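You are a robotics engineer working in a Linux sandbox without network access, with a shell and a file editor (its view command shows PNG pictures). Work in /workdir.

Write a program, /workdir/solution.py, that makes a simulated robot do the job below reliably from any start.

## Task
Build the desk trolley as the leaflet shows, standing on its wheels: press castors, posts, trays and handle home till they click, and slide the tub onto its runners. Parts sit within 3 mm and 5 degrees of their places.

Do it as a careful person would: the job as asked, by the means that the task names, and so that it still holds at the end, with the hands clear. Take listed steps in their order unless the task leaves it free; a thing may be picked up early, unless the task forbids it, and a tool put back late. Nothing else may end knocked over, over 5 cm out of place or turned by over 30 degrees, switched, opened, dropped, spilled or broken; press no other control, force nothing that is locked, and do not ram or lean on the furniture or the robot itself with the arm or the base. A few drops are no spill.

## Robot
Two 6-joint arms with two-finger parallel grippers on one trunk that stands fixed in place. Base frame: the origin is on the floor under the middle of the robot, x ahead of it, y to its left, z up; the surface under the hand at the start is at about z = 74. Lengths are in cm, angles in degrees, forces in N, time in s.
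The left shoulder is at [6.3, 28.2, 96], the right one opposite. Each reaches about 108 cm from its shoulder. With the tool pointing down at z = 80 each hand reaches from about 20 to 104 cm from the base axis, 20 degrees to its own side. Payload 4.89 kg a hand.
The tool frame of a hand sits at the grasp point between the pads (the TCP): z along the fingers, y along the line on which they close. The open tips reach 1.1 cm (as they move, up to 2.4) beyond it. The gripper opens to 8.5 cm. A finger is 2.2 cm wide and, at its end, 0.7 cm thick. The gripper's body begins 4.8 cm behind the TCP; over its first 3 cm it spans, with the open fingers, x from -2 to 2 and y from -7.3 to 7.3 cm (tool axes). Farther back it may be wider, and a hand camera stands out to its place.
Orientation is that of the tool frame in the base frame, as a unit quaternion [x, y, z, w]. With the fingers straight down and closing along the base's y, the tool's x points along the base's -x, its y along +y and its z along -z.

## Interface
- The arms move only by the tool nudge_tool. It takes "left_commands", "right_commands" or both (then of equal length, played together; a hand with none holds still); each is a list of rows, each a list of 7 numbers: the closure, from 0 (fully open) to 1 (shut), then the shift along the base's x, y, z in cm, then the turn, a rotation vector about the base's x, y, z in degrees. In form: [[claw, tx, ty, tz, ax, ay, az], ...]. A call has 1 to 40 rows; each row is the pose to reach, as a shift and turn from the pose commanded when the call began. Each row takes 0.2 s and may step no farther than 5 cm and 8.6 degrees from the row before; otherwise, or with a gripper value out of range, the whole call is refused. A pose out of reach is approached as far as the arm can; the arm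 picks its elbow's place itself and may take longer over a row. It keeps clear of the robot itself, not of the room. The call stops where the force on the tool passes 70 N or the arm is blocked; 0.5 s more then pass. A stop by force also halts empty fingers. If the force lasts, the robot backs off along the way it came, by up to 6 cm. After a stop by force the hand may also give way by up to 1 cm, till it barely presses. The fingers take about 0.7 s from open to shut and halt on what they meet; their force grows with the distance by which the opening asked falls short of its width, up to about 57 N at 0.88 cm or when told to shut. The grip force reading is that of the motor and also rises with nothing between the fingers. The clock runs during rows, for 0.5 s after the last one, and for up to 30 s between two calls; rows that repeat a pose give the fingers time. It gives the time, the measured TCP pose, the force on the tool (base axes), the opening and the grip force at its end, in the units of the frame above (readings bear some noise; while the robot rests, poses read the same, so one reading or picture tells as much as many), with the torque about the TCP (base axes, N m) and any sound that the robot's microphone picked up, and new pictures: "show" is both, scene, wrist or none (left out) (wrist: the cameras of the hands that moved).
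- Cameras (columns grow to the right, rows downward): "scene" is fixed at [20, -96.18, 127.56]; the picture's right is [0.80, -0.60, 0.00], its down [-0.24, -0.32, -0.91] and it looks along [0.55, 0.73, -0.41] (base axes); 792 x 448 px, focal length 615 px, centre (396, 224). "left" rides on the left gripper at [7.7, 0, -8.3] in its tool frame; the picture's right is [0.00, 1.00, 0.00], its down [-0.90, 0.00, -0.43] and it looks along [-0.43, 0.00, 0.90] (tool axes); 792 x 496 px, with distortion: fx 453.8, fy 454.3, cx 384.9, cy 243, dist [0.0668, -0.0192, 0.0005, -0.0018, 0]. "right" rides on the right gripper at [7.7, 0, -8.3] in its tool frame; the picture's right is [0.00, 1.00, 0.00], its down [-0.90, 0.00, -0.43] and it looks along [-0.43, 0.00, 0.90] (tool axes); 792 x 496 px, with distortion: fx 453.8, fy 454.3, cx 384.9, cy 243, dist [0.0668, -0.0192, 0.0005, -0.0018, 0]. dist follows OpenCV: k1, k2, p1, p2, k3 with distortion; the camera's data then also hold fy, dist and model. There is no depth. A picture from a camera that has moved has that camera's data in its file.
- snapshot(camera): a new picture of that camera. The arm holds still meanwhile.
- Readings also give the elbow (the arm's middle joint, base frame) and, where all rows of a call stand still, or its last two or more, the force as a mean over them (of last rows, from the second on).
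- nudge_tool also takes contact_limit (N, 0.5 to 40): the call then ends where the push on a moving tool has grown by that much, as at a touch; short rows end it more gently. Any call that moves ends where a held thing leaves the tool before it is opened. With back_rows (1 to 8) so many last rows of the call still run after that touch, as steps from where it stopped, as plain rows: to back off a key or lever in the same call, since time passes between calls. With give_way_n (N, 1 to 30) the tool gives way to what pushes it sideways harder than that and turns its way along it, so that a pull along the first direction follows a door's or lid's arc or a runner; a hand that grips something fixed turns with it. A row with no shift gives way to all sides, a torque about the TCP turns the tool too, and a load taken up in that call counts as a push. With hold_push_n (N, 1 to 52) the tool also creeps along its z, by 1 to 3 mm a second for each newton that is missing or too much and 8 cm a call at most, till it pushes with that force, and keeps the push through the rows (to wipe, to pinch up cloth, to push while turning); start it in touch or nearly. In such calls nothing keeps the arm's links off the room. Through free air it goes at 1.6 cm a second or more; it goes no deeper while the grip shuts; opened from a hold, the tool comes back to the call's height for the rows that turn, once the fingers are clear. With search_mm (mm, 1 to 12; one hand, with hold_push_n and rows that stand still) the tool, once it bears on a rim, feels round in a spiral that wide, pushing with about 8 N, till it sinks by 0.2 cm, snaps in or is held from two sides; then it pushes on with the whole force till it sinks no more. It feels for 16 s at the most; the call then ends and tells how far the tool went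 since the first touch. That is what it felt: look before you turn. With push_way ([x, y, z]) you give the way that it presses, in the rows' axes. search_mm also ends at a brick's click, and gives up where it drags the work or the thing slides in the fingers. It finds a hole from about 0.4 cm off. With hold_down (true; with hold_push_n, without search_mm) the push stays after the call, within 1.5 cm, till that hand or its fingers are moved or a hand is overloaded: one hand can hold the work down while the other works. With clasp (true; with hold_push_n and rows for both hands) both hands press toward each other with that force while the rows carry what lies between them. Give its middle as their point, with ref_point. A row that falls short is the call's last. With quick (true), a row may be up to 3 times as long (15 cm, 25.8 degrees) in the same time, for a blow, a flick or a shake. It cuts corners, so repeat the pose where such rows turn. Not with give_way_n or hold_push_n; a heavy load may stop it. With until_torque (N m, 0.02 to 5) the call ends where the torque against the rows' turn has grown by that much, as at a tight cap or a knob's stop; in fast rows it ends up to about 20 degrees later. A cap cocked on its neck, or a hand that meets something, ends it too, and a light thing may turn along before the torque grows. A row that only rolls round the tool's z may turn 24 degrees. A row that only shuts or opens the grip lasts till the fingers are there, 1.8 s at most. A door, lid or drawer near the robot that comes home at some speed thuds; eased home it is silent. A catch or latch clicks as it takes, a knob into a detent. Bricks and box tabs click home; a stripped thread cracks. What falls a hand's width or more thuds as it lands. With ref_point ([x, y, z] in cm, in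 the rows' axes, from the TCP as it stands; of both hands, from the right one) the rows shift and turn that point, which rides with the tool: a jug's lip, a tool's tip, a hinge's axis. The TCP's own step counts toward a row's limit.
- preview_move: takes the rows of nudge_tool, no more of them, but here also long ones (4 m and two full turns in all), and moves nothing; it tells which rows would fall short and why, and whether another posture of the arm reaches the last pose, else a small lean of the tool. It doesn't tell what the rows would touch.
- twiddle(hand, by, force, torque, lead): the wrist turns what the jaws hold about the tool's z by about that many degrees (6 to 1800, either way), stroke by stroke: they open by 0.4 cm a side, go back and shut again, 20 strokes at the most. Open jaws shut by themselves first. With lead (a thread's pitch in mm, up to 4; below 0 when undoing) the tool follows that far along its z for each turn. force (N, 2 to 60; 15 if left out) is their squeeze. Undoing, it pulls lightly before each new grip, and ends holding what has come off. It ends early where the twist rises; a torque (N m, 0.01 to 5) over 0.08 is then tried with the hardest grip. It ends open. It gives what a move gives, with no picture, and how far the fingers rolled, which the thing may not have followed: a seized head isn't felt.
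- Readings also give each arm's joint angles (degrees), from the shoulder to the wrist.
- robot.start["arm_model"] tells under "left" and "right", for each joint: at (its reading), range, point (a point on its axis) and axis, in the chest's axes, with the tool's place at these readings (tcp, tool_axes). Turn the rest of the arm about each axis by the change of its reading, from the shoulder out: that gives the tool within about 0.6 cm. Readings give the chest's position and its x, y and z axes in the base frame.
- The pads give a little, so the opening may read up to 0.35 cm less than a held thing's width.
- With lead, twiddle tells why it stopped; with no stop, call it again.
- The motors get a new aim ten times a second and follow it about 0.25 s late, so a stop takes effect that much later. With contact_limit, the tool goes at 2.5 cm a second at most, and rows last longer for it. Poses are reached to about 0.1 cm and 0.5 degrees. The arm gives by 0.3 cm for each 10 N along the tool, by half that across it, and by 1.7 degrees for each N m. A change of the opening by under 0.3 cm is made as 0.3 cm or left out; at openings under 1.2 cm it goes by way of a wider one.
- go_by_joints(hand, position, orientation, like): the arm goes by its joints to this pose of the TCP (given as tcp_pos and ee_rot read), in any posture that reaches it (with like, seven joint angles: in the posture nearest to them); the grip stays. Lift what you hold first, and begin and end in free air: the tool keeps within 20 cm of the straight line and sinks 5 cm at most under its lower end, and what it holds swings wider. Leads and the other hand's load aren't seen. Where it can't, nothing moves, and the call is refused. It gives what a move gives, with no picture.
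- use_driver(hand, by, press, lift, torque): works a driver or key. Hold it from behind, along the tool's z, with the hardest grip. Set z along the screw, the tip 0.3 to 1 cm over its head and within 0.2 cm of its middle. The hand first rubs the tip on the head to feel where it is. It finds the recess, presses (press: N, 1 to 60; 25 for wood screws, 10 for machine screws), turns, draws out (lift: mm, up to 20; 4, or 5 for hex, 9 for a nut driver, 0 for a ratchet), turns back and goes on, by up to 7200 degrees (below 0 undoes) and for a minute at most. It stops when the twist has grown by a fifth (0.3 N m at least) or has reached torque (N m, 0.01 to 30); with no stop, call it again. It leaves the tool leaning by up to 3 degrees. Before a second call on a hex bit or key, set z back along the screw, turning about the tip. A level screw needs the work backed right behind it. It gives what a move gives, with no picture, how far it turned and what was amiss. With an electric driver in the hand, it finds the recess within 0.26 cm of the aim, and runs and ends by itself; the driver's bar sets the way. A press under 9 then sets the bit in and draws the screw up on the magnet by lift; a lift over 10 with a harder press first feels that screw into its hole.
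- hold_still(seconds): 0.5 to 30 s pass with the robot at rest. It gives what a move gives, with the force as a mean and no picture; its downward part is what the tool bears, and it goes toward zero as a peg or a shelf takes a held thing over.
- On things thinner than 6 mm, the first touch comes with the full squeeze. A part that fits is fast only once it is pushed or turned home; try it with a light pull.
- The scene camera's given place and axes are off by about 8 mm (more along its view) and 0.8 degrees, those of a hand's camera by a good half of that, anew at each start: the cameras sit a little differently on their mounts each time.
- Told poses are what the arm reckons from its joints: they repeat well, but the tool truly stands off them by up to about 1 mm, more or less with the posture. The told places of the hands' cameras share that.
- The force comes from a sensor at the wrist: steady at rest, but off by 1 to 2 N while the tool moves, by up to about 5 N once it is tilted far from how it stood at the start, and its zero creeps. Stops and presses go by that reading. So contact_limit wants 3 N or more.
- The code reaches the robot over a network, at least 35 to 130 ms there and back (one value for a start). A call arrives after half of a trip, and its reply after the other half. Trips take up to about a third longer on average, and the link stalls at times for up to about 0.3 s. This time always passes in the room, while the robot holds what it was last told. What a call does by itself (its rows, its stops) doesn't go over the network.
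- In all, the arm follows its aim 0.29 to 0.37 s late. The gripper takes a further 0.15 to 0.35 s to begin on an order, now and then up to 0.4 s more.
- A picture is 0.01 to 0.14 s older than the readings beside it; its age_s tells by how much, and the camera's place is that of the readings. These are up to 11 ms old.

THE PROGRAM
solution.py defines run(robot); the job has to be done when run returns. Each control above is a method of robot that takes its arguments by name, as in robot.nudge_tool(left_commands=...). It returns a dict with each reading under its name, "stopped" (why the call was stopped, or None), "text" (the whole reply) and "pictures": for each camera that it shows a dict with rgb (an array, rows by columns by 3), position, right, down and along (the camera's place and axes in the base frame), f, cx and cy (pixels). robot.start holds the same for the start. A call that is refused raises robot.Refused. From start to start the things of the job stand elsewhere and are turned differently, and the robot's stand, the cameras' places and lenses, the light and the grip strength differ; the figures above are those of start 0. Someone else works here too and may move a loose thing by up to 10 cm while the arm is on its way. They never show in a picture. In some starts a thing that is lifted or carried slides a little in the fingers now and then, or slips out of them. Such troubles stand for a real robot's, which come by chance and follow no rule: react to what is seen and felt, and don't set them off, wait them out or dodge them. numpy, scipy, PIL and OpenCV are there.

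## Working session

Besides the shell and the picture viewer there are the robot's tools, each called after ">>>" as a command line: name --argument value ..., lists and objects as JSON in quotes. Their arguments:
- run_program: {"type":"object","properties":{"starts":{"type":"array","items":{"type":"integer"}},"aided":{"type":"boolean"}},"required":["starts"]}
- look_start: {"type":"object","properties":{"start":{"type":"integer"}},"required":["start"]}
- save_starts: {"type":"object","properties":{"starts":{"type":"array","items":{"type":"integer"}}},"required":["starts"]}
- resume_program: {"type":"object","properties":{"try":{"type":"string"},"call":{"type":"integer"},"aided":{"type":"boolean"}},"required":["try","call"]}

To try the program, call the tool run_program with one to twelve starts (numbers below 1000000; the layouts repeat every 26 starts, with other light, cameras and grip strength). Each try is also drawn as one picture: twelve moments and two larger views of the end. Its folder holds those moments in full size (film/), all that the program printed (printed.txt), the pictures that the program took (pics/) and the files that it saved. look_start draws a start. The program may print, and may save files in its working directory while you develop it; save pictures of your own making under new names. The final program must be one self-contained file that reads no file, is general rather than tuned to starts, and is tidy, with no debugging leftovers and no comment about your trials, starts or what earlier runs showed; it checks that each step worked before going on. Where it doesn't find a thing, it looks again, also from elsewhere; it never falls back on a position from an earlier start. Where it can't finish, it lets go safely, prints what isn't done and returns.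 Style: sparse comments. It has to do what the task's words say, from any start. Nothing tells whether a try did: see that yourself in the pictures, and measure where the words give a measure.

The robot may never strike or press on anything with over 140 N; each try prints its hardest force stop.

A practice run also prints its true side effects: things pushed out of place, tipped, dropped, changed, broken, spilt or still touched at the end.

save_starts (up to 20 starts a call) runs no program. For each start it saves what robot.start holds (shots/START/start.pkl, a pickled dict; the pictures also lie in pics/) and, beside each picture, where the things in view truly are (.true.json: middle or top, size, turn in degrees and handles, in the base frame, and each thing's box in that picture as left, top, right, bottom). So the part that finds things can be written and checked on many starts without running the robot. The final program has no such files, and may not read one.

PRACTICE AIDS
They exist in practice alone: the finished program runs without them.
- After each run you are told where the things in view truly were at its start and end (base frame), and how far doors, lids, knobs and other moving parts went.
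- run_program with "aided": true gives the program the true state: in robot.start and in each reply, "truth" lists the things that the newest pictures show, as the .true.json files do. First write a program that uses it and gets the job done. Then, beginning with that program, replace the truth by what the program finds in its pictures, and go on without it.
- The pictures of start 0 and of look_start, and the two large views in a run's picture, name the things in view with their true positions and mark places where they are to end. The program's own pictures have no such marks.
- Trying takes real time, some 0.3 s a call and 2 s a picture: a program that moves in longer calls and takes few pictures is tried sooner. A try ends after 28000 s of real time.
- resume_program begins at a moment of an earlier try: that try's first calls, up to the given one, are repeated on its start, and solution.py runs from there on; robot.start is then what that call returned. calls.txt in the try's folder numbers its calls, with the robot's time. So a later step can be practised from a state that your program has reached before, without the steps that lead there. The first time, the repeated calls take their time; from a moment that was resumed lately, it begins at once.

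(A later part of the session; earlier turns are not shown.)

View /workdir/tmp/a.png

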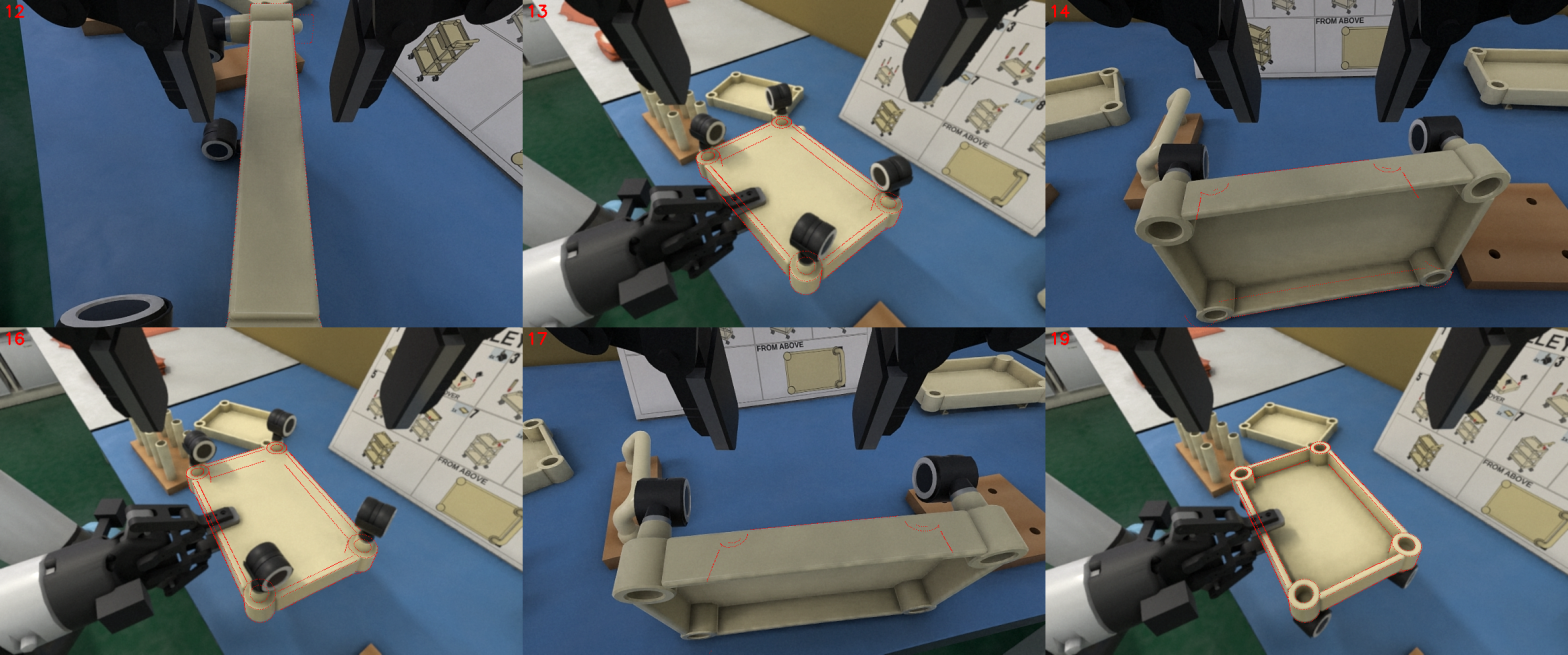

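```bash
cd /workdir; cat src/j_job.py
```

```text
# ---------------------------------------------------------------- the job

HARDEST, UNHELD = 52, 33
DEPTH = 1.1
TOP = pose(None, 2 * TIER * Z)
HANDLE_SEAT = shifted(TOP, (CORNERS[0, 0], 0, RIM))
TUB_HOME = shifted(TOP, -(TUB_HANGS + TUB_RIM) * Z)
BAR_GRASPS = bar_grasps((0, 15, -15, 30, -30, 45, -45), (0, 20, -20, 35, -35), (0, 1.5, -1.5), (1.0, 1.7))
END_GRASPS = wall_grasps((WALL / 2 - WALL_X, 0, 2 * TIER + 1.4), X)


def holding_grasps(side):
    """For the hand that steadies the trolley: by a long wall of its top, by its end or by its handle."""
    walls = [grasp for x in (0, 2.5, -2.5, 5, -5)
             for grasp in wall_grasps((x, side[1] * (WALL_Y - WALL / 2), 2 * TIER + 1.4), Y, abs(x) / 25)]
    bar = [Grasp(HANDLE_SEAT @ grasp.T, grasp.width, grasp.opening, grasp.cost + 0.6) for grasp in BAR_GRASPS]
    return walls + END_GRASPS + bar


def grasps_away_from(seat):
    """By the walls of the tray that has this seat at a corner."""
    return [Grasp(shifted(grasp.T, (seat[2, 3] - RIM) * Z), WALL, grasp.opening, grasp.cost)
            for grasp in GRASPS["shelf"] if math.dist(grasp.T[:2, 3], seat[:2, 3]) > 12]


def both_ways(seat):
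    return [(0.0, seat @ flat(0, 0, 0, yaw)) for yaw in (0, 180)]


class Builder(Handler):
    """Puts the trolley together. A seat is a part's pose in the trolley's axes, once it is home."""

    def __init__(self, robot):
        super().__init__(robot)
        self.without_posts = self.trolley.shape
        self.tub, self.tub_off = None, 0.0
        self.unloaded = np.zeros(3)

    def goals(self, seats):
        return [(cost, self.trolley.T @ seat) for cost, seat in seats]

    def fetch(self, name, seats, grasps=None, avoid=()):
        """Takes up a loose part so that it can go into one of the seats; gives the arm and that seat."""
        if not self.parts(name):
            raise Trouble(f"no {name} is in view")
        plan_for = lambda thing, *skip: self.choose(thing, grasps or GRASPS[name], self.goals(seats), None, avoid, skip)
        effort = lambda thing: (plan_for(thing) or Plan(100 - bool(self.any_grasp(thing)))).cost
        strays = [thing for thing in self.parts(name) if name == "post" and not racked(thing) and not self.whim]
        thing = min(strays or self.parts(name),
                    key=lambda thing: effort(thing) + math.dist(thing.middle, self.trolley.middle) / 40)
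        for _ in range(6):
            self.inspect(thing)
            plan = plan_for(thing)
            if plan:
                self.pick(plan.arm, thing, plan.grasp)
                if plan.grasp.swings:
                    plan.arm.hold, plan.arm.swing = inv(plan.hold), -19.0
                return plan.arm, seats[plan.goal][1]
            plan = self.any_grasp(thing)
            if not plan:
                self.make_room(thing)
                continue
            self.pick(plan.arm, thing, plan.grasp)
            if name == "handle":
                if not self.choose(thing, grasps, self.goals(seats), [self.other(plan.arm)], held=True):
                    plan = self.hand_over(plan.arm, GRASPS[name])
                plan = self.hand_over(plan.arm, grasps, self.goals(seats))
                return plan.arm, seats[plan.goal][1]
            self.put_aside(plan.arm, serves=lambda T: getattr(plan_for(new_part(name, T), thing), "cost", np.inf) < 4)
        raise Trouble(f"the {name} can't be gripped as it has to be")

    def any_grasp(self, thing, skip=(), extra=()):
        """A grasp with which the thing can also be put down again."""
        apron = Thing("apron", Shape().box((-8, -99, -1), (0, 99, 0), 0), pose(None, (self.table.edge, 0, TABLE)))
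        return self.choose(thing, GRASPS[thing.name], extra=[apron, *extra], skip=skip)

    def make_room(self, thing):
        """Moves the thing, or a neighbour that keeps the fingers from it."""
        if thing.name == "post" and abs(thing.T[2, 2]) < 0.18 and self.coax(thing):
            return
        gap = lambda other, T: room_for(other, [T], [thing], 9)[0]
        near = [other for other in self.parts() + [self.trolley] * (not self.upright) if other is not thing]
        near = sorted(near, key=lambda other: gap(other, other.T))[:3]
        zone = Thing("zone", Shape().box(thing.bounds[0] - 1.5, thing.bounds[1] + 1.5), thing.T)
        for skip in [[other] for other in near] + [near[:2], near]:
            freed = lambda *moved: getattr(self.any_grasp(thing, skip, moved), "cost", np.inf) < 3
            for other in skip if freed() else ():
                if other is self.trolley:
                    return self.drag(self.way_off(thing))
                if self.any_grasp(other):
                    return self.clear_away(other, zone, lambda T: freed(new_part(other.name, T)))
        now = gap(self.trolley, self.trolley.T)
        farther = lambda T: gap(self.trolley, T) > now + 2.5
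        if not (self.upright and thing.middle[2] < TABLE + 4 and self.move_trolley(farther)):
            raise Trouble(f"the {thing.name} can't be gripped where it lies")

    def coax(self, post):
        """Slides or rolls a lying post toward where it can be gripped; tells whether it found a way."""
        along = unit(post.T[:3, 2] * (1, 1, 0))
        rolls, slides = ([(far, k * way) for far in fars for k in (1, -1)]
                         for fars, way in (((1.5, 3), np.cross(Z, along)), ((2, 4, 6, 9), along)))
        for far, way in rolls + slides:
            path = straight(post.T, shifted(post.T, far * way), 0.5)
            moved = new_part("post", path[-1])
            free = room_for(post, [shifted(T, 0.3 * Z) for T in path[1:]], self.things[1:]).min() > -0.25
            if free and moved.middle[0] > self.table.edge + 3 and self.any_grasp(moved, [post]):
                rolling = abs(way @ along) < 0.5
                stroke = straight(post.T, shifted(post.T, 1.8 * way), 0.3) if rolling else path
                if self.rub(post, rubs(post, way), stroke):
                    post.T = shifted(post.T, -0.9 * way * rolling)
                    return True
        return False

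    def clear_away(self, part, zone, serves=None):
        self.inspect(part)
        plan = self.any_grasp(part)
        if not plan:
            raise Trouble(f"the {part.name} is in the way")
        self.pick(plan.arm, part, plan.grasp)
        self.put_aside(plan.arm, [zone], serves)

    def tool_for(self, arm, seat):
        return self.trolley.T @ seat @ inv(arm.hold)

    def bring(self, arm, seat, offset, spots=(0.3 * Z,)):
        """Holds the load off its seat by offset, with the load and the trolley measured there."""
        self.travel(arm, shifted(self.tool_for(arm, seat), offset + 1.2 * unit(offset)))
        for _ in range(3):
            before = self.tool_for(arm, seat)
            self.measure(arm, (self.trolley.T @ seat)[:3, 3] + spots, 1 if arm.load.name in ("castor", "post") else 2)
            far, bent = apart(before, self.tool_for(arm, seat))
            if far > 2.5 or bent > 12:
                self.travel(arm, shifted(self.tool_for(arm, seat), offset + 1.2 * unit(offset)))
            elif not self.settle(arm, shifted(self.tool_for(arm, seat), offset), 5):
                break
            elif far < 0.5 and bent < 3:
                return
        raise Trouble(f"the {arm.load.name} didn't come to its place")

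    def insert(self, arm, seat):
        """Lowers the load into its seat as far as it goes freely; gives the tool's pose for when it is home."""
        for _ in range(4):
            self.bring(arm, seat, (DEPTH + 1.0) * Z)
            self.make_way(arm, [shifted(self.tool_for(arm, seat), -2 * Z)])
            self.unloaded, self.snapped = arm.force, False
            if (self.thread if arm.grasp.swings else self.probe)(arm, seat):
                return self.tool_for(arm, seat)
            self.shift(arm, 1.5 * Z)
            wedged = (arm.force - self.unloaded)[2] < -1.4
            if wedged:
                self.slide(arm, shifted(self.tool_for(arm, seat), 0.15 * Z), 0.3, 12)
                return self.tool_for(arm, seat)
        raise Trouble(f"the {arm.load.name} doesn't go into its place")

    def thread(self, arm, seat):
        """Sets the tip of a hanging castor in its hole, then brings the stem upright."""
        goal, home = self.tool_for(arm, seat), self.trolley.T @ seat
        tip = apply(home @ about_axle(arm.swing), -STEM * Z) - apply(home, -STEM * Z)
        self.settle(arm, shifted(goal, (DEPTH + 0.4) * Z - tip))
        for by in ((DEPTH - 0.2) * Z - tip, (DEPTH - 0.4) * Z, 0.15 * Z):
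            if not self.slide(arm, shifted(goal, by), 0.3, 5):
                break
        return arm.T[2, 3] - goal[2, 3] < 0.5

    def probe(self, arm, seat):
        """Dips the load into its seat; where it meets the rim, again a little aside. Wide parts get less push."""
        goal, first = self.tool_for(arm, seat), self.random.uniform(0, 360)
        low, step = (0.3, 0.14) if arm.load.name == "post" else (0.65, 0.09)
        for aside in [0 * X] + [turn(Z, first + 60 * k) @ (step * X) for k in range(6)]:
            over, dipped = (shifted(goal, aside + height * Z) for height in (DEPTH + 0.45, low))
            up = shifted(arm.aim, max(over[2, 3] - arm.aim[2, 3], 0) * Z)
            self.follow(arm, [up, up, over, over, *straight(over, dipped, 0.2), dipped], contact_limit=20)
            if arm.T[2, 3] - goal[2, 3] < 0.9:
                if arm.load.name == "post":
                    return True
                self.slide(arm, shifted(goal, aside + 0.15 * Z), 0.2, 8)
                if arm.T[2, 3] - goal[2, 3] < 0.36:
                    return True
        return False

    def press(self, arm, floor, way=-Z, most=HARDEST):
        """Pushes on step by step till a click is heard, but not below floor; tells whether it was."""
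        for _ in range(14):
            if self.snapped or (arm.force - self.unloaded)[2] > most or arm.T[2, 3] < floor:
                break
            self.shift(arm, 0.35 * way)
        self.relax(arm)
        return self.snapped

    def bear_on(self, arm, force):
        for _ in range(8):
            push = (arm.force - self.unloaded)[2]
            if push < force:
                self.shift(arm, -0.25 * Z if push > 2 else -0.4 * Z)

    def brace(self, thing, grasps, holds):
        """Steadies the trolley with one hand; gives the plan for the other hand's grasp on a seated part."""
        work, width = lambda T: [T, backed(T, 6)], grasps[0].opening
        can_hold = lambda arm, T: self.hold_for(self.other(arm), holds, work(T), width)
        plan = self.choose(thing, [grasp for grasp in grasps if grasp.cost < 0.7], suits=can_hold)
        if plan:
            place = inv(self.trolley.T) @ thing.T
            self.steady(self.other(plan.arm), holds, work(thing.T @ plan.grasp.T), width)
            thing.T = self.trolley.T @ place
        return plan

    def point_at(self, thing, point, holds=None):
        """Brings the shut fingertips over a point of a part; with holds, the other hand steadies the trolley."""
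        tips = touches(point, 0.0)
        plan = holds and self.brace(thing, tips, holds) or self.choose(thing, tips)
        if not plan:
            raise Trouble(f"the {thing.name} can't be reached to press it")
        self.approach(plan.arm, thing, plan.grasp, [0.2, 0.2, 0.05, 0.1, 0.1, 1])
        self.unloaded, self.snapped = plan.arm.force, False
        return plan.arm

    def hands_off(self, arm):
        self.shift(arm, 6 * Z)
        if self.other(arm).grasp:
            self.let_go(self.other(arm))

    def poke(self, thing, point, holds=None):
        """Presses a seated part home with the fingertips."""
        arm = self.point_at(thing, point, holds)
        done = self.press(arm, arm.T[2, 3] - 1.6)
        self.hands_off(arm)
        if not done:
            raise Trouble(f"the {thing.name} didn't click home")

    def attach(self, thing, seat):
        shape = Shape().add(self.trolley.shape, np.zeros(3))
        if thing.name == "castor":
            shape.add(SWIVEL, seat[:3, 3] - SWIVEL.rods[0][1])
            self.wheel_seats.append(seat)
        else:
            shape.add(thing.shape, seat[:3, 3])
        if thing.name == "top":
            self.trolley.T = self.trolley.T @ pose(seat[:3, :3])
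        if thing.name != "post":
            self.without_posts = shape
        self.trolley.reshape(shape)
        self.things.remove(thing)
        self.wanted[thing.name] -= 1

    def seated(self, name, seats):
        """The part that lies loose in one of the seats, and that seat."""
        marks = {"handle": CORNERS[:2] * Y, "post": [0 * Z, 4 * Z]}.get(name, CORNERS)
        play = 1.15 if name in ("handle", "post") else 0.8
        for thing, (_, seat) in itertools.product(self.parts(name), seats):
            if np.linalg.norm(apply(thing.T, marks) - apply(self.trolley.T @ seat, marks), axis=1).max() < play:
                return thing, seat

    def lay_in(self, name, seats, grasps=None):
        """Lays a part into one of the seats, and looks whether it lies there."""
        arm, seat = self.fetch(name, seats, grasps)
        thing = arm.load
        self.insert(arm, seat)
        self.relax(arm)
        self.let_go(arm)
        P = apply(thing.T, thing.core[::1 + len(thing.core) // 12])
        views = [self.watch(self.other(arm), P, thing)]
        views.append(self.watch(arm, P, thing, [views[0].eye]))
        self.trolley.T = self.levelled(self.trolley.T)
        fits = register(views, [thing.fit([0.3, 0.3, 0.3, 4, 4, 2]), self.trolley.fit(STANDING)])
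        thing.T, self.trolley.T = (fit.T for fit in fits)
        if min(fit.score for fit in fits) < TRUSTED or not self.seated(name, seats):
            raise Trouble(f"the {name} doesn't lie in its seat")
        return thing, seat

    def mount_castor(self, corner):
        outward = heading(np.sign(corner))
        seats = [(abs(by) / 60, flat(*corner[:2], -STUB, outward + by) @ UPSIDE_DOWN) for by in range(-165, 181, 15)]
        arm, seat = self.fetch("castor", seats)
        for _ in range(3):
            goal = self.insert(arm, seat)
            if self.press(arm, goal[2, 3] - 0.35):
                castor = arm.load
                self.let_go(arm)
                return self.attach(castor, seat)
            self.shift(arm, 3 * Z)
        raise Trouble("the castor didn't click home")

    def draw_out(self, post, seat):
        """Pulls a wedged post out of its socket; gives the arm that has it."""
        self.examine(post)
        post.T = pose(frame(post.T[:3, 2], (self.trolley.T @ seat)[:3, 1]), post.T[:3, 3])
        plan = self.brace(post, POST_GRASPS, grasps_away_from(seat))
        if plan:
            self.pick(plan.arm, post, plan.grasp)
            self.let_go(self.other(plan.arm))
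            return plan.arm

    def mount_post(self, corner, tier):
        """Unless it is held, the trolley tips under a hard push, or under any if a wheel has turned inward."""
        seats = [(0.0, flat(*corner[:2], tier * TIER + RIM, spin)) for spin in range(0, 360, 15)]
< truncated lines 296-412 >
...  def hang_tub(self):
        """Slides the tub onto its runners as far as the fingers can hold it."""
        out = Y * -np.sign(self.trolley.T[0, 1])
        away = lambda by: by * self.trolley.T[:3, :3] @ out
        plan = self.choose(self.trolley, holding_grasps(-out), arms=[self.left])
        avoid = [Thing(thing.name, thing.shape, shifted(thing.T, away(by) - 3 * Y)) for by in (0, -10)
                 for thing in (self.left.things(self.trolley.T @ plan.grasp.T, 3.0) if plan else ())]
        arm, seat = self.fetch("tub", both_ways(shifted(TUB_HOME, 5.2 * out + 0.25 * Z)), avoid=avoid)
        tub, holder = arm.load, self.other(arm)
        grip = arm.T[:3, 3] + 1.2 * arm.T[:3, 2]
        arm.hold = inv(arm.T) @ swung(tub.T, turn(np.cross(Z, tub.middle - grip), TUB_SAG), grip)
        mouth = [x * self.trolley.T[:3, 0] + away(2) + z * Z for x in (-9, 9) for z in (-5, 5)]
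        for _ in range(4):
            self.bring(arm, seat, away(9.0), mouth)
            before = self.seen_hold(arm)
            self.steady(holder, holding_grasps(-out), [self.tool_for(arm, seat), arm.T], 3.0)
            arm.hold = self.seen_hold(arm) @ inv(before) @ arm.hold
            if self.enter(arm, seat, out):
                break
            self.shift(arm, away(9.5 - (arm.T - self.tool_for(arm, seat))[:3, 3] @ away(1)), 1.0)
            self.let_go(holder)
        else:
            raise Trouble("the tub doesn't go onto its runners")
        arm.grasp = Grasp(arm.grasp.T, WALL, 1.8)
        self.let_go(arm)
        self.tub, self.tub_off = tub, 5.2 * out[1]
        tub.name, self.wanted["tub"] = "hanging tub", 0

    def locate_tub(self, arm):
        """Finds how far the tub hangs from the middle of its runners."""
        tub, views = self.tub, []
        tub.T = self.trolley.T @ shifted(TUB_HOME, self.tub_off * Y)
        front = -5.9 * np.sign(tub.T[0, 1])
        P, ahead = apply(tub.T, [(x, front, z) for x in (-5.9, 5.9) for z in (0.5, 3.3)]), apply(tub.T, 6 * front * Y)
        for _ in range(2):
            views.append(self.watch(arm, P, tub, [ahead] + [view.eye for view in views], (64, 75, 84), (24, 30, 36)))
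        self.trolley.T = refit(views, self.trolley.fit(STANDING), [tub.body]).T
        tub.T = self.trolley.T @ shifted(TUB_HOME, self.tub_off * Y)
        sliding = Fit(tub_shape(0.1), tub.T, [0.03, 0.5, 0.03, 0.1, 0.1, 0.2], axes=tub.T[:3, :3])
        fits = register(views, [sliding, self.trolley.fit(STANDING)], pinned=0)
        if min(fit.score for fit in fits) < TRUSTED:
            raise Trouble("the tub doesn't hang on its runners")
        tub.T, self.trolley.T = (fit.T for fit in fits)
        self.tub_off = (inv(self.trolley.T) @ tub.T)[1, 3]

    def push_tub(self):
        """Pushes the tub to the middle of its runners with the fingertips, while the other hand holds the trolley."""
        free = [arm for arm in self.arms if not arm.grasp]
        arm = min(free, key=lambda arm: math.dist(arm.T[:3, 3], self.tub.middle))
        for _ in range(5):
            self.locate_tub(arm)
            if abs(self.tub_off) < 0.26:
                self.tub = None
                return
            way = -np.sign(self.tub_off) * Y
            along = self.trolley.T[:3, :3] @ way
            for tool in nudges(way):
                end = self.trolley.T @ shifted(TUB_HOME, -0.05 * way) @ tool
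                start = shifted(end, -(abs(self.tub_off) + 2.5) * along)
                if self.clearance(arm, straight(start, end, 1.0), self.around(arm, [self.tub]), 4.5).min() > 0.2:
                    break
            else:
                raise Trouble("the tub can't be reached to push it")
            if not self.other(arm).grasp:
                self.steady(self.other(arm), holding_grasps(way), [start, end], 4.5)
            self.spread(arm, 4.5)
            self.travel(arm, start)
            self.settle(arm, start)
            self.slide(arm, end, 0.4, 8)
            self.pause()
            self.tub_off = -way[1] * min((end - arm.T)[:3, 3] @ along + 0.05, abs(self.tub_off))
            self.tub.T = self.trolley.T @ shifted(TUB_HOME, self.tub_off * Y)
            self.shift(arm, -4 * along, 2.0)
        raise Trouble("the tub is not in the middle of its runners")

    def sites(self, depths):
        """Places for the trolley to stand on, so far from the table's edge; the first depth is the best."""
        y = self.trolley.T[1, 3]
        sites = [(abs(dx - depths[0]) / 5 + abs(dy) / 20 + abs(yaw) / 25,
                  flat(self.table.edge + dx, y + dy, TABLE + WHEELS_HIGH, end + yaw))
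                 for dx in depths for dy in (0, -3, 3, -6, 6, -10, 10)
                 for yaw in (0, 10, -10, 20, -20) for end in (90, -90)]
        room = room_for(self.trolley, [T for _, T in sites], self.things[1:], 4)
        return [(cost + (4 - gap) / 3, T) for (cost, T), gap in zip(sites, room) if gap > 0.8]

    def way_off(self, thing):
        """A short free way for the base that takes it off the thing."""
        start, others, ways = self.trolley.T, self.things[1:], []
        least = min(room_for(self.trolley, [start], others)[0], 0.5) - 0.05
        for far, way in itertools.product((2, 3.5, 5, 7), range(0, 360, 15)):
            path = straight(start, shifted(start, turn(Z, way) @ (far * X)), 1.0)
            if path[-1][0, 3] > self.table.edge + 10 and room_for(self.trolley, path, others, 1).min() > least:
                gaps = [room_for(self.trolley, path[-1:], things, 4)[0] for things in ([thing], self.parts())]
                ways.append((gaps[0] + gaps[1] / 2 - far / 10, path))
        if not ways:
            raise Trouble("the base is hemmed in")
        return max(ways, key=lambda way: way[0])[1]

    def way_to_edge(self, things):
        """The freest way for the base to where a long side overhangs the table's edge."""
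        start, ways = self.trolley.T, []
        square = turn(Z, -wrap(heading(start[:3, 0]) - 90, 180)) @ start[:3, :3]
        for dy, first in itertools.product((0, 1, -1, 2, -2, 4, -4, 6, -6, 9, -9), (0, 0.5, 1)):
            end = pose(square, (self.table.edge + WALL_Y - 3.5, start[1, 3] + dy, start[2, 3]))
            via = pose(square, start[:3, 3] + first * dy * Y)
            path = [T for a, b in ((start, via), (via, end)) for T in straight(a, b, 1.0)]
            ways.append((min(room_for(self.trolley, path[1:], things).min(), 1.5) - abs(dy) / 40, path))
        return max(ways, key=lambda way: way[0])

    def rub(self, thing, grasps, path):
        """Draws a thing along the path under the fingertips; gives the arm, if one can reach it."""
        plan = self.choose(thing, grasps, [(0.0, path[-1])])
        if not plan:
            return None
        arm = plan.arm
        self.approach(arm, thing, plan.grasp, STANDING)
        self.unloaded = arm.force
        self.bear_on(arm, 7)
        hold = inv(thing.T) @ arm.aim
        self.follow(arm, [shifted(T, (thing.T - T)[2, 3] * Z) @ hold for T in path + path[-1:]])
        thing.T = arm.aim @ inv(hold)
        self.shift(arm, 2 * Z)
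        self.slide(arm, backed(arm.aim, 5))
        return arm

    def drag(self, path):
        """Moves the upturned base."""
        arm = self.rub(self.trolley, touches(np.zeros(3), 6.0, Z), path)
        if not arm:
            raise Trouble("the base can't be reached to move it")
        self.locate_trolley(arm)

    def clear_way(self):
        """Clears the base's way to the table's edge and, if it can, what the trolley is going to stand in front of."""
        path = self.way_to_edge(self.holders + self.parts(*LARGE))[1]
        y = path[-1][1, 3]
        lane = Thing("lane", Shape().box((0, -13, 0), (60, 13, 9)), pose(None, (self.table.edge, y, TABLE)))
        for part in self.parts():
            blocks = apart(path[0], path[-1])[0] > 2 and room_for(self.trolley, path, [part]).min() < 0.8
            if blocks and not self.any_grasp(part):
                self.make_room(part)
            if blocks or lane.distance(part.middle[None])[0] < 0 and self.any_grasp(part):
                self.clear_away(part, lane)

    def find_in_hand(self, arm):
        """Where the base hangs, level, in the hand."""
        base, views, high = self.trolley, [], self.trolley.T[2, 3] - TABLE
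        for _ in range(3):
            with contextlib.suppress(Trouble):
                views.append(self.watch(self.other(arm), apply(base.T, CORNERS), base, [view.eye for view in views],
                                        (15, 28, 40), (36, 42, 48)))
                spots = find_rectangles(views, (20.9, 13.9), high + 2.2, (CREAM,), 3, self.parts(*LARGE))
                spots = [shifted(T, high * Z) for T in spots if math.dist(T[:2, 3], arm.T[:2, 3]) < 14]
                fit = best_fit(views, base, [base.T, *spots], [0.6, 0.6, 0.3, 2, 2, 4], bodies(self.things, base))
                if fit.score > TRUSTED + 0.1:
                    return min((fit.T @ flat(0, 0, 0, yaw) for yaw in (0, 180)), key=lambda T: apart(T, base.T)[1])
        return base.T

    def flip(self, arm, site):
        """Turns the held base over; gives the site for it, which is another one if it has slid along the pads."""
        inland = shifted(arm.aim, (9, 0, 5))
        if self.route(arm, inland, self.around(arm))[0]:
            self.travel(arm, inland)
        self.travel(arm, shifted(site @ inv(arm.hold), 10 * Z))
        T = self.find_in_hand(arm)
        far, bent = apart(T, self.trolley.T)
        if far < 0.8 and bent < 4:
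            return site
        self.trolley.T, arm.hold = T, inv(arm.T) @ T
        sites = self.sites((13, 12, 11, 10))
        plan = sites and self.choose(self.trolley, [grasp_of(arm)], sites, [arm], held=True)
        return sites[plan.goal][1] if plan else site

    def carry_base(self, grasps, sites):
        plan = sites and self.choose(self.trolley, grasps, sites)
        if plan:
            arm, site = plan.arm, sites[plan.goal][1]
            self.pick(arm, self.trolley, plan.grasp)
            self.set_down(arm, site if self.upright else self.flip(arm, site))
            self.locate_trolley(arm)
        return plan

    def move_trolley(self, serves=None):
        """Lifts the trolley by its highest tray to a good site, or to the best one that serves."""
        sites = [(cost, T) for cost, T in self.sites((19, 17, 21, 15.5, 23) if serves else (19, 17, 21))
                 if apart(T, self.trolley.T)[1] < 100 and (not serves or serves(T))]
        grasps = [Grasp(self.deck @ grasp.T, WALL, grasp.opening, grasp.cost) for grasp in GRASPS["shelf"]]
        return self.carry_base(grasps, sites)

    def mind_trolley(self):
        """Brings the trolley back if it stands too near the table's edge, too far from it, or askew."""
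        depth, askew = self.trolley.T[0, 3] - self.table.edge, wrap(heading(self.trolley.T[:3, 0]) - 90, 180)
        if self.upright and not (15 < depth < 24 and abs(askew) < 30):
            self.move_trolley()

    def free_base(self):
        """Takes the base off what it has dropped on."""
        base = self.trolley
        if self.upright and self.move_trolley() or self.carry_base(GRASPS["base"], self.sites((13, 12, 11))):
            return
        prop = min(self.holders + self.parts(), key=lambda thing: room_for(base, [base.T], [thing], 9)[0])
        if not self.any_grasp(base):
            return self.drag(self.way_off(prop))
        self.clear_away(base, prop)
        self.locate_trolley(self.nearer(base))

    def turn_over(self):
        """Stands the base on its wheels, well back from the table's edge."""
        for _ in range(6):
            if self.propped:
                self.free_base()
            elif self.upright:
                return self.mind_trolley()
            else:
                self.clear_way()
                if not self.carry_base(base_grasps(), self.sites((13, 12, 11))):
                    self.drag(self.way_to_edge(self.things[1:])[1])
        raise Trouble("the base can't be turned over")

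    def recover(self):
        """Frees the hands, and looks at everything afresh."""
        self.upset = True
        for arm in self.arms:
            if arm.grasp and not arm.load:
                self.let_go(arm)
        for arm in self.arms:
            if arm.load:
                views, corners = [], apply(self.trolley.T, CORNERS)
                with contextlib.suppress(Trouble):
                    for _ in range(3):
                        views.append(self.watch(self.other(arm), corners, self.trolley, [view.eye for view in views],
                                                (20, 35, 50), (42, 48)))
                    self.find_trolley(views)
                self.put_aside(arm)
        if self.calibrated:
            self.take_stock(self.sweep())
            if not any(room_for(part, [part.T], [self.trolley])[0] < 0 for part in self.parts("hanging tub", *KIT)):
                self.mind_trolley()

    def persist(self, step, *args):
        for tries in range(7):
            self.whim = max(tries - 1, 0)
            try:
                if tries:
                    self.recover()
                return step(*args)
            except Trouble as trouble:
                print(trouble)
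        raise Trouble("giving up")

    def far_first(self):
        return sorted(CORNERS, key=lambda corner: -math.dist(apply(self.trolley.T, corner), self.left.shoulder))

    def build(self):
        self.persist(self.calibrate)
        for corner in self.far_first():
            self.persist(self.mount_castor, corner)
        self.persist(self.turn_over)
        for tier, tray in enumerate(("shelf", "top")):
            for corner in self.far_first():
                self.persist(self.mount_post, corner, tier)
            self.persist(self.mount_tray, tray, tier + 1)
        self.persist(self.mount_handle)
        self.persist(self.hang_tub)
        self.persist(self.push_tub)

    def withdraw(self):
        """Lets go of everything, and takes the hands away."""
        for arm in sorted(self.arms, key=lambda arm: arm.load is None):
            try:
                if arm.load:
                    self.put_aside(arm)
            except Trouble:
                self.slide(arm, shifted(arm.aim, (TABLE - arm.load.corners()[:, 2].min()) * Z), 0.5, 5)
            if arm.grasp:
                self.let_go(arm)
        for arm in self.arms:
            with contextlib.suppress(Trouble):
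                self.park(arm)

    def undone(self):
        parts = [f"{count} x {name}" for name, count in self.wanted.items() if count]
        return parts + ["pushing the tub in"] * bool(self.tub)


def run(robot):
    builder = Builder(robot)
    try:
        builder.build()
    except Trouble:
        print("Not done:", ", ".join(builder.undone()))
    else:
        print("The trolley is built.")
    with contextlib.suppress(Trouble):
        builder.withdraw()
```

```bash
cd /workdir; cat src/i_grasp.py
```

```text
# ---------------------------------------------------------------- taking hold

class Grasp:
    """A tool pose in a part's axes. A castor held by its wheel swings, so it has other such poses later."""

    def __init__(self, T, width, opening, cost=0.0, later=None):
        self.T, self.width, self.opening, self.cost = T, width, opening, cost
        self.swings, self.later = bool(later), later or [(0.0, T)]
        self.back = 6.0

    def run_up(self, T):
        return [backed(T, share * self.back) for share in (0, 0.25, 0.5, 1)]


def grasp_of(arm):
    """The grasp in which the arm has its load now."""
    return Grasp(inv(arm.hold), arm.grasp.width, arm.grasp.opening)


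def jaws(point, closing, lean, depth, way=-Z):
    """The tool pose that has the point between its pads, depth beyond the TCP."""
    R = frame(way, closing) @ turn(Y, -lean)
    return pose(R, point - depth * R[:, 2])


def fan(point, closing, leans, depths, width, opening, cost=0.0, way=-Z, fussy=1 / 60):
    """Grasps that share a closing line; the first lean and depth are the best."""
    return [Grasp(jaws(point, side * closing, lean, depth, way), width, opening,
                  cost + fussy * abs(lean - leans[0]) + 0.4 * abs(depth - depths[0]))
            for side in (1, -1) for lean in leans for depth in depths]


def castor_grasps():
    grasps = []
    for side, depth, opening in itertools.product((Y, -Y), (1.3, 1.8, 2.3), (4.2, 3.4)):
        later = [(abs(lean - 25) / 80, jaws(AXLE, side, lean, depth)) for lean in (25, 10, 40, -10, -25)]
        grasps += [Grasp(jaws(AXLE, side, lean, depth), WHEEL_WIDTH, opening, 0.6 * depth - 0.4 * opening + 0.9, later)
                   for lean in range(0, 360, 12)]
    grasps += [Grasp(swung(grasp.T, turn(grasp.T[:3, 0], tilt), AXLE), WHEEL_WIDTH, 4.2, grasp.cost + 2, grasp.later)
               for grasp in grasps if grasp.opening > 4 for tilt in (-12, 12)]
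    leans = [side * lean for lean in range(35, 126, 10) for side in (1, -1)]
    grasps += fan(AXLE + 0.05 * X, X, leans, (1.2, 1.7, 2.2), 3.1, 4.6, 1.0, fussy=0)
    for z, spin in itertools.product((0, -0.5), (0, 65, 90, 115)):
        grasps += fan(z * Z, turn(Z, spin) @ Y, leans, (1.6, 1.9), 1.45, 2.4, 1.5, fussy=0)
    return grasps


def post_grasps():
    """By the upper end, for pressing it in."""
    return [grasp for spin in range(0, 180, 15) for below, cost in ((1.2, 0), (2.6, 0.5))
            for grasp in fan((POST - below) * Z, turn(Z, spin) @ Y, (30, 20, 40, 50, 58), (0, 0.8, 1.6, 2.3),
                             2.0, 3.6, cost)]


def cross_grasps():
    """Across a post that lies with its x axis down, for taking it out of a tight spot."""
    return [Grasp(jaws(z * Z, k * turn(Z, spin) @ Y, k * (90 + lean), 1.6 + abs(lean) / 62), 2.0, opening,
                  2.4 - opening / 2 + abs(z - 4) / 8)
            for k, spin, opening in itertools.product((1, -1), (0, 10, -10, 22, -22), (3.4, 2.7))
            for z in (4, 2.3, 5.8, 0.9, 7.4, -0.2, 8.6) for lean in (0, 20, -20, 40, -40, 55)
            if -0.3 < z - lean / 50 < 8.7]


def wall_grasps(point, closing, cost=0.0):
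    return fan(np.array(point), closing, (10, -5, 25, -20, 35, -35, 45), (1.7, 2.1, 2.5), WALL, 3.0, cost,
               fussy=1 / 120)


def tray_grasps():
    long = [((x, k * (WALL_Y - WALL / 2), 1.4), Y, abs(x) / 15) for k in (1, -1) for x in (-5, -2.5, 0, 2.5, 5)]
    short = [((k * (WALL_X - WALL / 2), y, 1.4), X, 1.0) for k in (1, -1) for y in (-1.5, 0, 1.5)]
    return [grasp for spot in long + short for grasp in wall_grasps(*spot)]


def bar_grasps(rolls, leans, places, depths):
    return [grasp for roll in rolls for y in places
            for grasp in fan(BAR + y * Y, turn(Y, roll) @ X, leans, depths, 1.58, 3.4, abs(y) / 8,
                             turn(Y, roll) @ -Z, 1 / 120)]


def leg_grasps():
    """By one leg of the handle, which leaves its bar to the other hand."""
    collar, bend = LEG[0] - 0.6 * Z, (LEG[1] + LEG[2]) / 2
    spots = [(bend, 1.6, 0)] + [(collar, 2.02, spin) for spin in (0, 30, -30, 60, -60)]
    return [grasp for side in (np.eye(3), MIRROR) for spot, width, spin in spots
            for grasp in fan(spot @ side, turn(Z, spin) @ Y, range(0, 360, 15), (1.0, 1.4, 1.7, 2.1), width, 3.4,
                             2 - width + abs(spin) / 30, fussy=0)]


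def base_grasps(places=(0, 2, -2), leans=(0, 6, -6, 12, -12, 24, -24), ends=()):
    """Over the floor and the rim of a long side or of an end, from beside it."""
    spots = [((x, k * (WALL_Y - 1.5), RIM / 2), -k * Y, abs(x) / 5) for k in (1, -1) for x in places]
    spots += [((k * (WALL_X - 1.5), y, RIM / 2), -k * X, 1.0) for k in (1, -1) for y in ends]
    grasps = [grasp for point, way, cost in spots
              for grasp in fan(np.array(point), Z, leans, (1.2, 1.7), 2.55, 4.6, cost, way)]
    for grasp in grasps:
        grasp.back = 3.6
    return grasps


def stand_off(lean):
    """How far from a surface the middle of the leaning fingertips keeps, so that their corner is clear of it."""
    return 0.7 + 1.1 * abs(np.sin(np.radians(lean)))


def touches(point, width, way=-Z):
    """The fingertips a little above a point, ready to press it."""
    return [Grasp(jaws(point - stand_off(lean) * way, turn(Z, spin) @ Y, lean, fingertip(width), way),
                  width, width, abs(lean) / 25) for spin in range(0, 360, 15) for lean in (0, 8, 16, 25)]


def rubs(post, way):
    """The fingertips a little above a lying post, ready to slide or roll it that way."""
    along, side = post.T[:3, 2], np.cross(Z, way)
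    leans = (0, 15, -15, 30, -30, 45, -45) if abs(way @ along) > 0.5 else (0,)
    return [Grasp(inv(post.T) @ jaws(post.middle + by * along + 0.2 * way + (1 + stand_off(lean)) * Z,
                                     k * side, lean, fingertip(0.6)), 0.6, 0.6, abs(lean) / 30 + abs(by) / 4)
            for k in (1, -1) for lean in leans for by in (0, 1.5, -1.5, 3, -2.5)]


def nudges(way):
    """Tool poses with the open fingertips at the tub's wall, to push it that way."""
    for lean, side in itertools.product(np.radians((40, 50, 30)), (-X, X)):
        cos, sin = np.cos(lean), np.sin(lean)
        yield jaws(1.4 * Z - TUB_WALL * way - 1.1 * (cos * way + sin * Z), side * way[1], 0, fingertip(4.5),
                   sin * way - cos * Z)


POST_GRASPS = post_grasps()
GRASPS = {"castor": castor_grasps(), "post": POST_GRASPS + cross_grasps(), "shelf": tray_grasps(), "top": tray_grasps(),
          "handle": leg_grasps(),
          "base": base_grasps((0, 2, -2, 4, -4), (0, 12, -12, 24, -24, 36, -36, 48, -48), (0, 1.5, -1.5)),
          "tub": [grasp for k in (1, -1) for x in (0, 2, -2)
                  for grasp in wall_grasps((x, k * 5.9, 2.4), Y, abs(x) / 6)]}


def slant(poses):
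    """A cost for tools that don't point down."""
    return (np.degrees(np.arccos(np.clip(-poses[:, 2, 2], -1, 1))) / 60) ** 2


Plan = collections.namedtuple("Plan", "cost arm grasp hold goal", defaults=[None] * 4)


class Handler(Looker):
    """Takes things up and puts them down. With whim, it doesn't stick to the easiest grasp."""

    whim = 0.0

    def choose(self, thing, grasps, goals=None, arms=None, extra=(), skip=(), held=False, suits=None):
        """The easiest free grasp with which the thing can be set into one of the goals, given as (cost, pose)."""
        known = {}

        def tightness(arm, grasp, T, placing):
            key = arm, grasp.opening, placing, (T.round(3) + 0.0).tobytes()
            if key not in known:
                things = self.around(arm, [self.other(arm), thing, *skip]) + list(extra)
                poses = grasp.run_up(T)
                room = self.clearance(arm, poses[:1], things, grasp.opening, 1.0)[0]
                if room > 0:
                    lifts = [shifted(T, up * Z) for up in (1.5, 4)]
                    room = self.clearance(arm, poses + lifts, things, grasp.opening, 1.0).min()
                if room > 0 and not placing:
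                    room = min(room, self.clearance(arm, poses, [thing], grasp.opening, 1.0).min())
                known[key] = np.inf if room < 0.17 else 2 * max(0.6 - room, 0)
            return known[key]

        picks = thing.T @ np.array([grasp.T for grasp in grasps])
        options = []
        for arm in arms or self.arms:
            first = np.array([grasp.cost for grasp in grasps]) + (0 if held else arm.strain(picks) + slant(picks))
            whim = self.whim * self.random.random(len(grasps))
            options += [(cost + whim[k], arm, k) for k, cost in enumerate(first) if cost < 5]
        best = Plan(np.inf)
        for cost, arm, k in sorted(options, key=lambda option: option[0]):
            if cost >= best.cost:
                break
            grasp, ends = grasps[k], [(0.0, grasps[k].T, None)]
            if goals:
                ends = [(a + b, hold, j) for a, hold in grasp.later for j, (b, _) in enumerate(goals)]
                tools = np.array([goals[j][1] @ hold for _, hold, j in ends])
                more = np.array([end[0] for end in ends]) + arm.strain(tools) + slant(tools)
                ends = [(more[n], *ends[n][1:]) for n in np.argsort(more) if cost + more[n] < best.cost]
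            if ends and not held:
                cost += tightness(arm, grasp, picks[k], False)
            if suits and cost < best.cost and not suits(arm, picks[k]):
                continue
            for more, hold, j in ends:
                if cost + more >= best.cost:
                    break
                total = cost + more + (tightness(arm, grasp, goals[j][1] @ hold, True) if goals else 0)
                if total < best.cost:
                    best = Plan(total, arm, grasp, hold, j)
        return best if best.arm else None

    def approach(self, arm, thing, grasp, spread):
        """Brings the open fingers round the thing, after a last look at it."""
        self.spread(arm, grasp.opening)
        self.make_way(arm, [backed(thing.T @ grasp.T, by) for by in (-3, 0, 3)])
        self.travel(arm, backed(thing.T @ grasp.T, grasp.back))
        if not confirm([self.look(arm)], thing, spread, bodies(self.things, thing)):
            raise Trouble(f"the {thing.name} is not where it was")
        other = self.other(arm)
        if other.load is thing:
            other.hold = inv(other.T) @ thing.T
        T = thing.T @ grasp.T
        if self.clearance(arm, grasp.run_up(T), width=grasp.opening, care=1).min() < 0:
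            raise Trouble(f"there is no room for the fingers at the {thing.name}")
        if self.settle(arm, backed(T, min(4, grasp.back))):
            self.slide(arm, T, 0.8, 6)
        if apart(arm.T, T)[0] > 0.3:
            self.slide(arm, backed(T, grasp.back))
            raise Trouble(f"the fingers didn't get to the {thing.name}")

    def seize(self, arm, thing, grasp, spread):
        self.approach(arm, thing, grasp, spread)
        self.close(arm, thing, grasp)

    def close(self, arm, thing, grasp):
        arm.grasp = grasp
        self.spread(arm, 0)
        if abs(arm.width - grasp.width) > 0.2 + 0.06 * grasp.width:
            self.let_go(arm)
            raise Trouble(f"the fingers missed the {thing.name}")

    def take(self, arm, thing, grasp):
        may_tilt = thing.name == "castor" or self.other(arm).load
        self.seize(arm, thing, grasp, [0.3, 0.3, 0.1, 1, 1, 3] if may_tilt else [0.4, 0.4, 0.08, 0.3, 0.3, 2])
        arm.load, arm.hold, arm.held_width = thing, inv(arm.T) @ thing.T, arm.width
        arm.lay = np.eye(3) if thing.name in LARGE else thing.T[:3, :3]

    def pick(self, arm, thing, grasp):
        self.take(arm, thing, grasp)
        self.shift(arm, 4 * Z, 1.5)

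    def let_go(self, arm):
        grasp, arm.grasp, arm.load = arm.grasp, None, None
        self.spread(arm, grasp.opening)
        ways = [backed(arm.aim, 6), shifted(arm.aim, 6 * Z), shifted(backed(arm.aim, 4), 4 * Z)]
        rooms = [self.clearance(arm, course(arm.side, arm.aim, T, 1.0), width=arm.gap).min() for T in ways]
        self.slide(arm, ways[int(np.argmax(np.array(rooms) + (0.2, 0, 0)))], 2.0)

    def set_down(self, arm, T):
        """Lowers the load to that pose, or till it touches, and lets go."""
        goal = T @ inv(arm.hold)
        self.travel(arm, shifted(goal, 3.5 * Z))
        self.slide(arm, shifted(goal, -0.3 * Z), 0.35, 5)
        self.relax(arm)
        arm.load.T, arm.load = T, None
        self.spread(arm, arm.width + 0.4)
        self.let_go(arm)

    def elbow_room(self, things):
        """For each cell of the plan: how far it is from the things and from the table's edges."""
        free = (open_table(self.table, self.leaflet) & (PLAN[..., 0] > self.table.edge + 2)).astype(np.uint8)
        free = cv2.dilate(free, np.ones((1, 11), np.uint8))
        for thing in things:
            cv2.fillConvexPoly(free, cv2.convexHull(cells(thing.corners())[:, ::-1].copy()), 0)
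        return CELL * cv2.distanceTransform(free, cv2.DIST_L2, 5)

    def spots_for(self, arm, avoid):
        """Free places for the load on the table, the easiest first. A post lies or stands, the rest lies as before."""
        thing, lays = arm.load, [(0.0, arm.lay)]
        if thing.name == "post":
            lays = [(0.0, frame(X, Y) @ frame(Z, np.cross(Z, arm.hold[2, :3])).T), (1.5, np.eye(3))]
        if thing.name == "handle":
            lays.append((1.5, thing.T[:3, :3]))
        room = self.elbow_room([other for other in self.things[2:] if other is not thing] + list(avoid))
        spots, balls = PLAN[::4, ::4][room[::4, ::4] > 2], filling(thing.shape, 0.8)
        poses, costs = [], []
        for (first, lay), yaw in itertools.product(lays, range(-165, 181, 15)):
            R = turn(Z, yaw) @ lay
            T = np.tile(resting(thing.shape, pose(R, -R @ np.mean(thing.bounds, 0))), (len(spots), 1, 1))
            under = apply(T[0], balls[:, :3])[:, :2] + spots[:, None]
            gap = (room[tuple(np.moveaxis(cells(under), 2, 0))] - balls[:, 3]).min(1)
            T[:, :2, 3] += spots
            tools = T @ inv(arm.hold)
            cost = first + arm.strain(tools) + slant(tools) + np.linalg.norm(spots - thing.middle[:2], axis=1) / 40
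            cost += apart(tools[0], arm.T)[1] / 300 + np.maximum(4.5 - gap, 0) ** 2 / 5
            cost += self.whim * self.random.random()
            poses += list(T[gap > 0.8])
            costs += list(cost[gap > 0.8])
        return distinct((poses[k] for k in np.argsort(costs)[:np.isfinite(costs).sum()]), 60, 6, 20)

    def put_aside(self, arm, avoid=(), serves=None):
        """Lays the load on a free spot of the table; if it can, on one that serves."""
        thing, spots = arm.load, self.spots_for(arm, avoid)
        grasp = grasp_of(arm)
        for rise in (0.4, 1.6):
            free = [T for T in spots if self.choose(thing, [grasp], [(0.0, shifted(T, rise * Z))], [arm], held=True)]
            if free:
                return self.set_down(arm, next(filter(serves or np.any, free), free[0]))
        raise Trouble(f"there is no free spot for the {thing.name}")

    def hand_over(self, giver, grasps, goals=None):
        """Passes the load to the other hand, in a grasp that serves one of the goals."""
        taker, thing = self.other(giver), giver.load
        giving, balls = Thing("hand", hand_shape(3.4), inv(giver.hold)), filling(hand_shape(3.4), 0.3)
        fits = lambda grasp: min((giving.distance(apply(T, balls[:, :3]), 3) - balls[:, 3]).min()
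                                 for T in grasp.run_up(grasp.T))
        plans = [self.choose(thing, [grasp], goals, [taker], held=True)
                 for grasp in grasps if grasp.cost < 0.4 and fits(grasp) > 1]
        places = np.tile(np.eye(4), (20000, 1, 1))
        places[:, :3, :3] = Rotation.random(len(places), self.random).as_matrix()
        places[:, :3, 3] = self.random.uniform((self.table.edge + 10, -45, 84), (self.table.edge + 22, 30, 112),
                                               (len(places), 3))
        gives = places @ inv(giver.hold)
        first = giver.strain(gives) + slant(gives) + (places[:, 2, 3] - TABLE) / 20
        rest, free = self.around(giver, [taker, thing]), first < 4
        for by in (0, 6):
            free[free] = self.clearance(giver, gives[free] @ pose(None, -by * Z), rest) > 2.5
        places, gives, first = places[free], gives[free], first[free]
        options = []
        for plan in filter(None, plans):
            takes = places @ plan.grasp.T
            cost = first + plan.cost + taker.strain(takes) + slant(takes)
            options += [(cost[k], k, plan) for k in np.argsort(cost)[:150] if np.isfinite(cost[k])]
        for _, k, plan in sorted(options, key=lambda option: option[0])[:1500]:
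            give, take = giver.grasp.run_up(gives[k]), plan.grasp.run_up(places[k] @ plan.grasp.T)
            if (self.clearance(taker, take, rest, 3.4).min() > 2.5
                    and self.clearance(taker, take, giver.things(give[0], 3.4), 3.4).min() > 0.8
                    and self.clearance(giver, give, taker.things(take[0], 3.4), 3.4).min() > 0.8
                    and self.route(giver, gives[k], rest)[0]):
                break
        else:
            raise Trouble(f"there is no room to pass the {thing.name} on")
        self.travel(giver, gives[k])
        self.measure(giver)
        self.take(taker, thing, plan.grasp)
        taker.lay = giver.lay
        self.let_go(giver)
        return plan

    def seen_hold(self, arm):
        """How the load sits in the hand, by that hand's camera alone: enough to follow a change."""
        thing = arm.load
        fit = thing.fit([0.15, 0.03, 0.15, 1.5, 1.5, 0.3], axes=arm.T[:3, :3], pivot=apply(inv(arm.hold), 1.2 * Z))
        return inv(arm.T) @ adjust([self.look(arm)], [fit], CLOSE, others=bodies(self.things, thing)).T

    def measure(self, arm, spots=(), helps=1):
        """Finds afresh how the load sits in the hand and, with spots on it to watch, where the trolley stands."""
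        helper, thing = self.other(arm), arm.load
        P = apply(thing.T, thing.core[::1 + len(thing.core) // 12])
        P = np.vstack([P, *itertools.islice(itertools.cycle(spots), len(P) // 2)])
        self.pause()
        views = [self.look(arm)]
        if helps == 1:
            views.append(self.watch(helper, P, thing, [views[0].eye]))
        for _ in range(helps if helps > 1 else 0):
            views.append(self.watch(helper, P, thing, [view.eye for view in views[1:]], (64, 75, 84)))
        swings = arm.grasp.swings
        if swings:
            thing.T = thing.T @ about_axle(arm.swing)
        pivot = AXLE if swings else apply(inv(arm.hold), 1.2 * Z)
        fit = thing.fit([0.3, 0.06, 0.3, 2.5, 8 if swings else 4, 1.5], axes=arm.T[:3, :3], pivot=pivot)
        found = lambda by: refit(views, fit.at(swung(thing.T, turn(arm.T[:3, 1], by), apply(thing.T, pivot))),
                                 bodies(self.things, thing))
        fits = [found(0)]
        if fits[0].score < 0.55 and thing.name != "castor":  # it may have swung far between the pads
            best = max((found(by) for by in (-60, -40, -20, 20, 40, 60)), key=SCORE)
            if best.score > fits[0].score + 0.1:
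                fits, fit = [best], fit.at(best.T)
        if len(spots):
            self.trolley.T = self.levelled(self.trolley.T)
            others = bodies([other for other in self.things if other is not thing], self.trolley)
            fits = register(views, [fit, self.trolley.fit(STANDING)], others)
        if min(fit.score for fit in fits) < TRUSTED:
            raise Trouble(f"the {thing.name} or the trolley is not where it was")
        for body, fit in zip((thing, self.trolley), fits):
            body.T = fit.T
        if swings:
            arm.swing = np.degrees(np.arctan2(-thing.T[2, 0], thing.T[2, 2]))
            thing.T = thing.T @ about_axle(-arm.swing)
        arm.hold = inv(arm.T) @ thing.T
```

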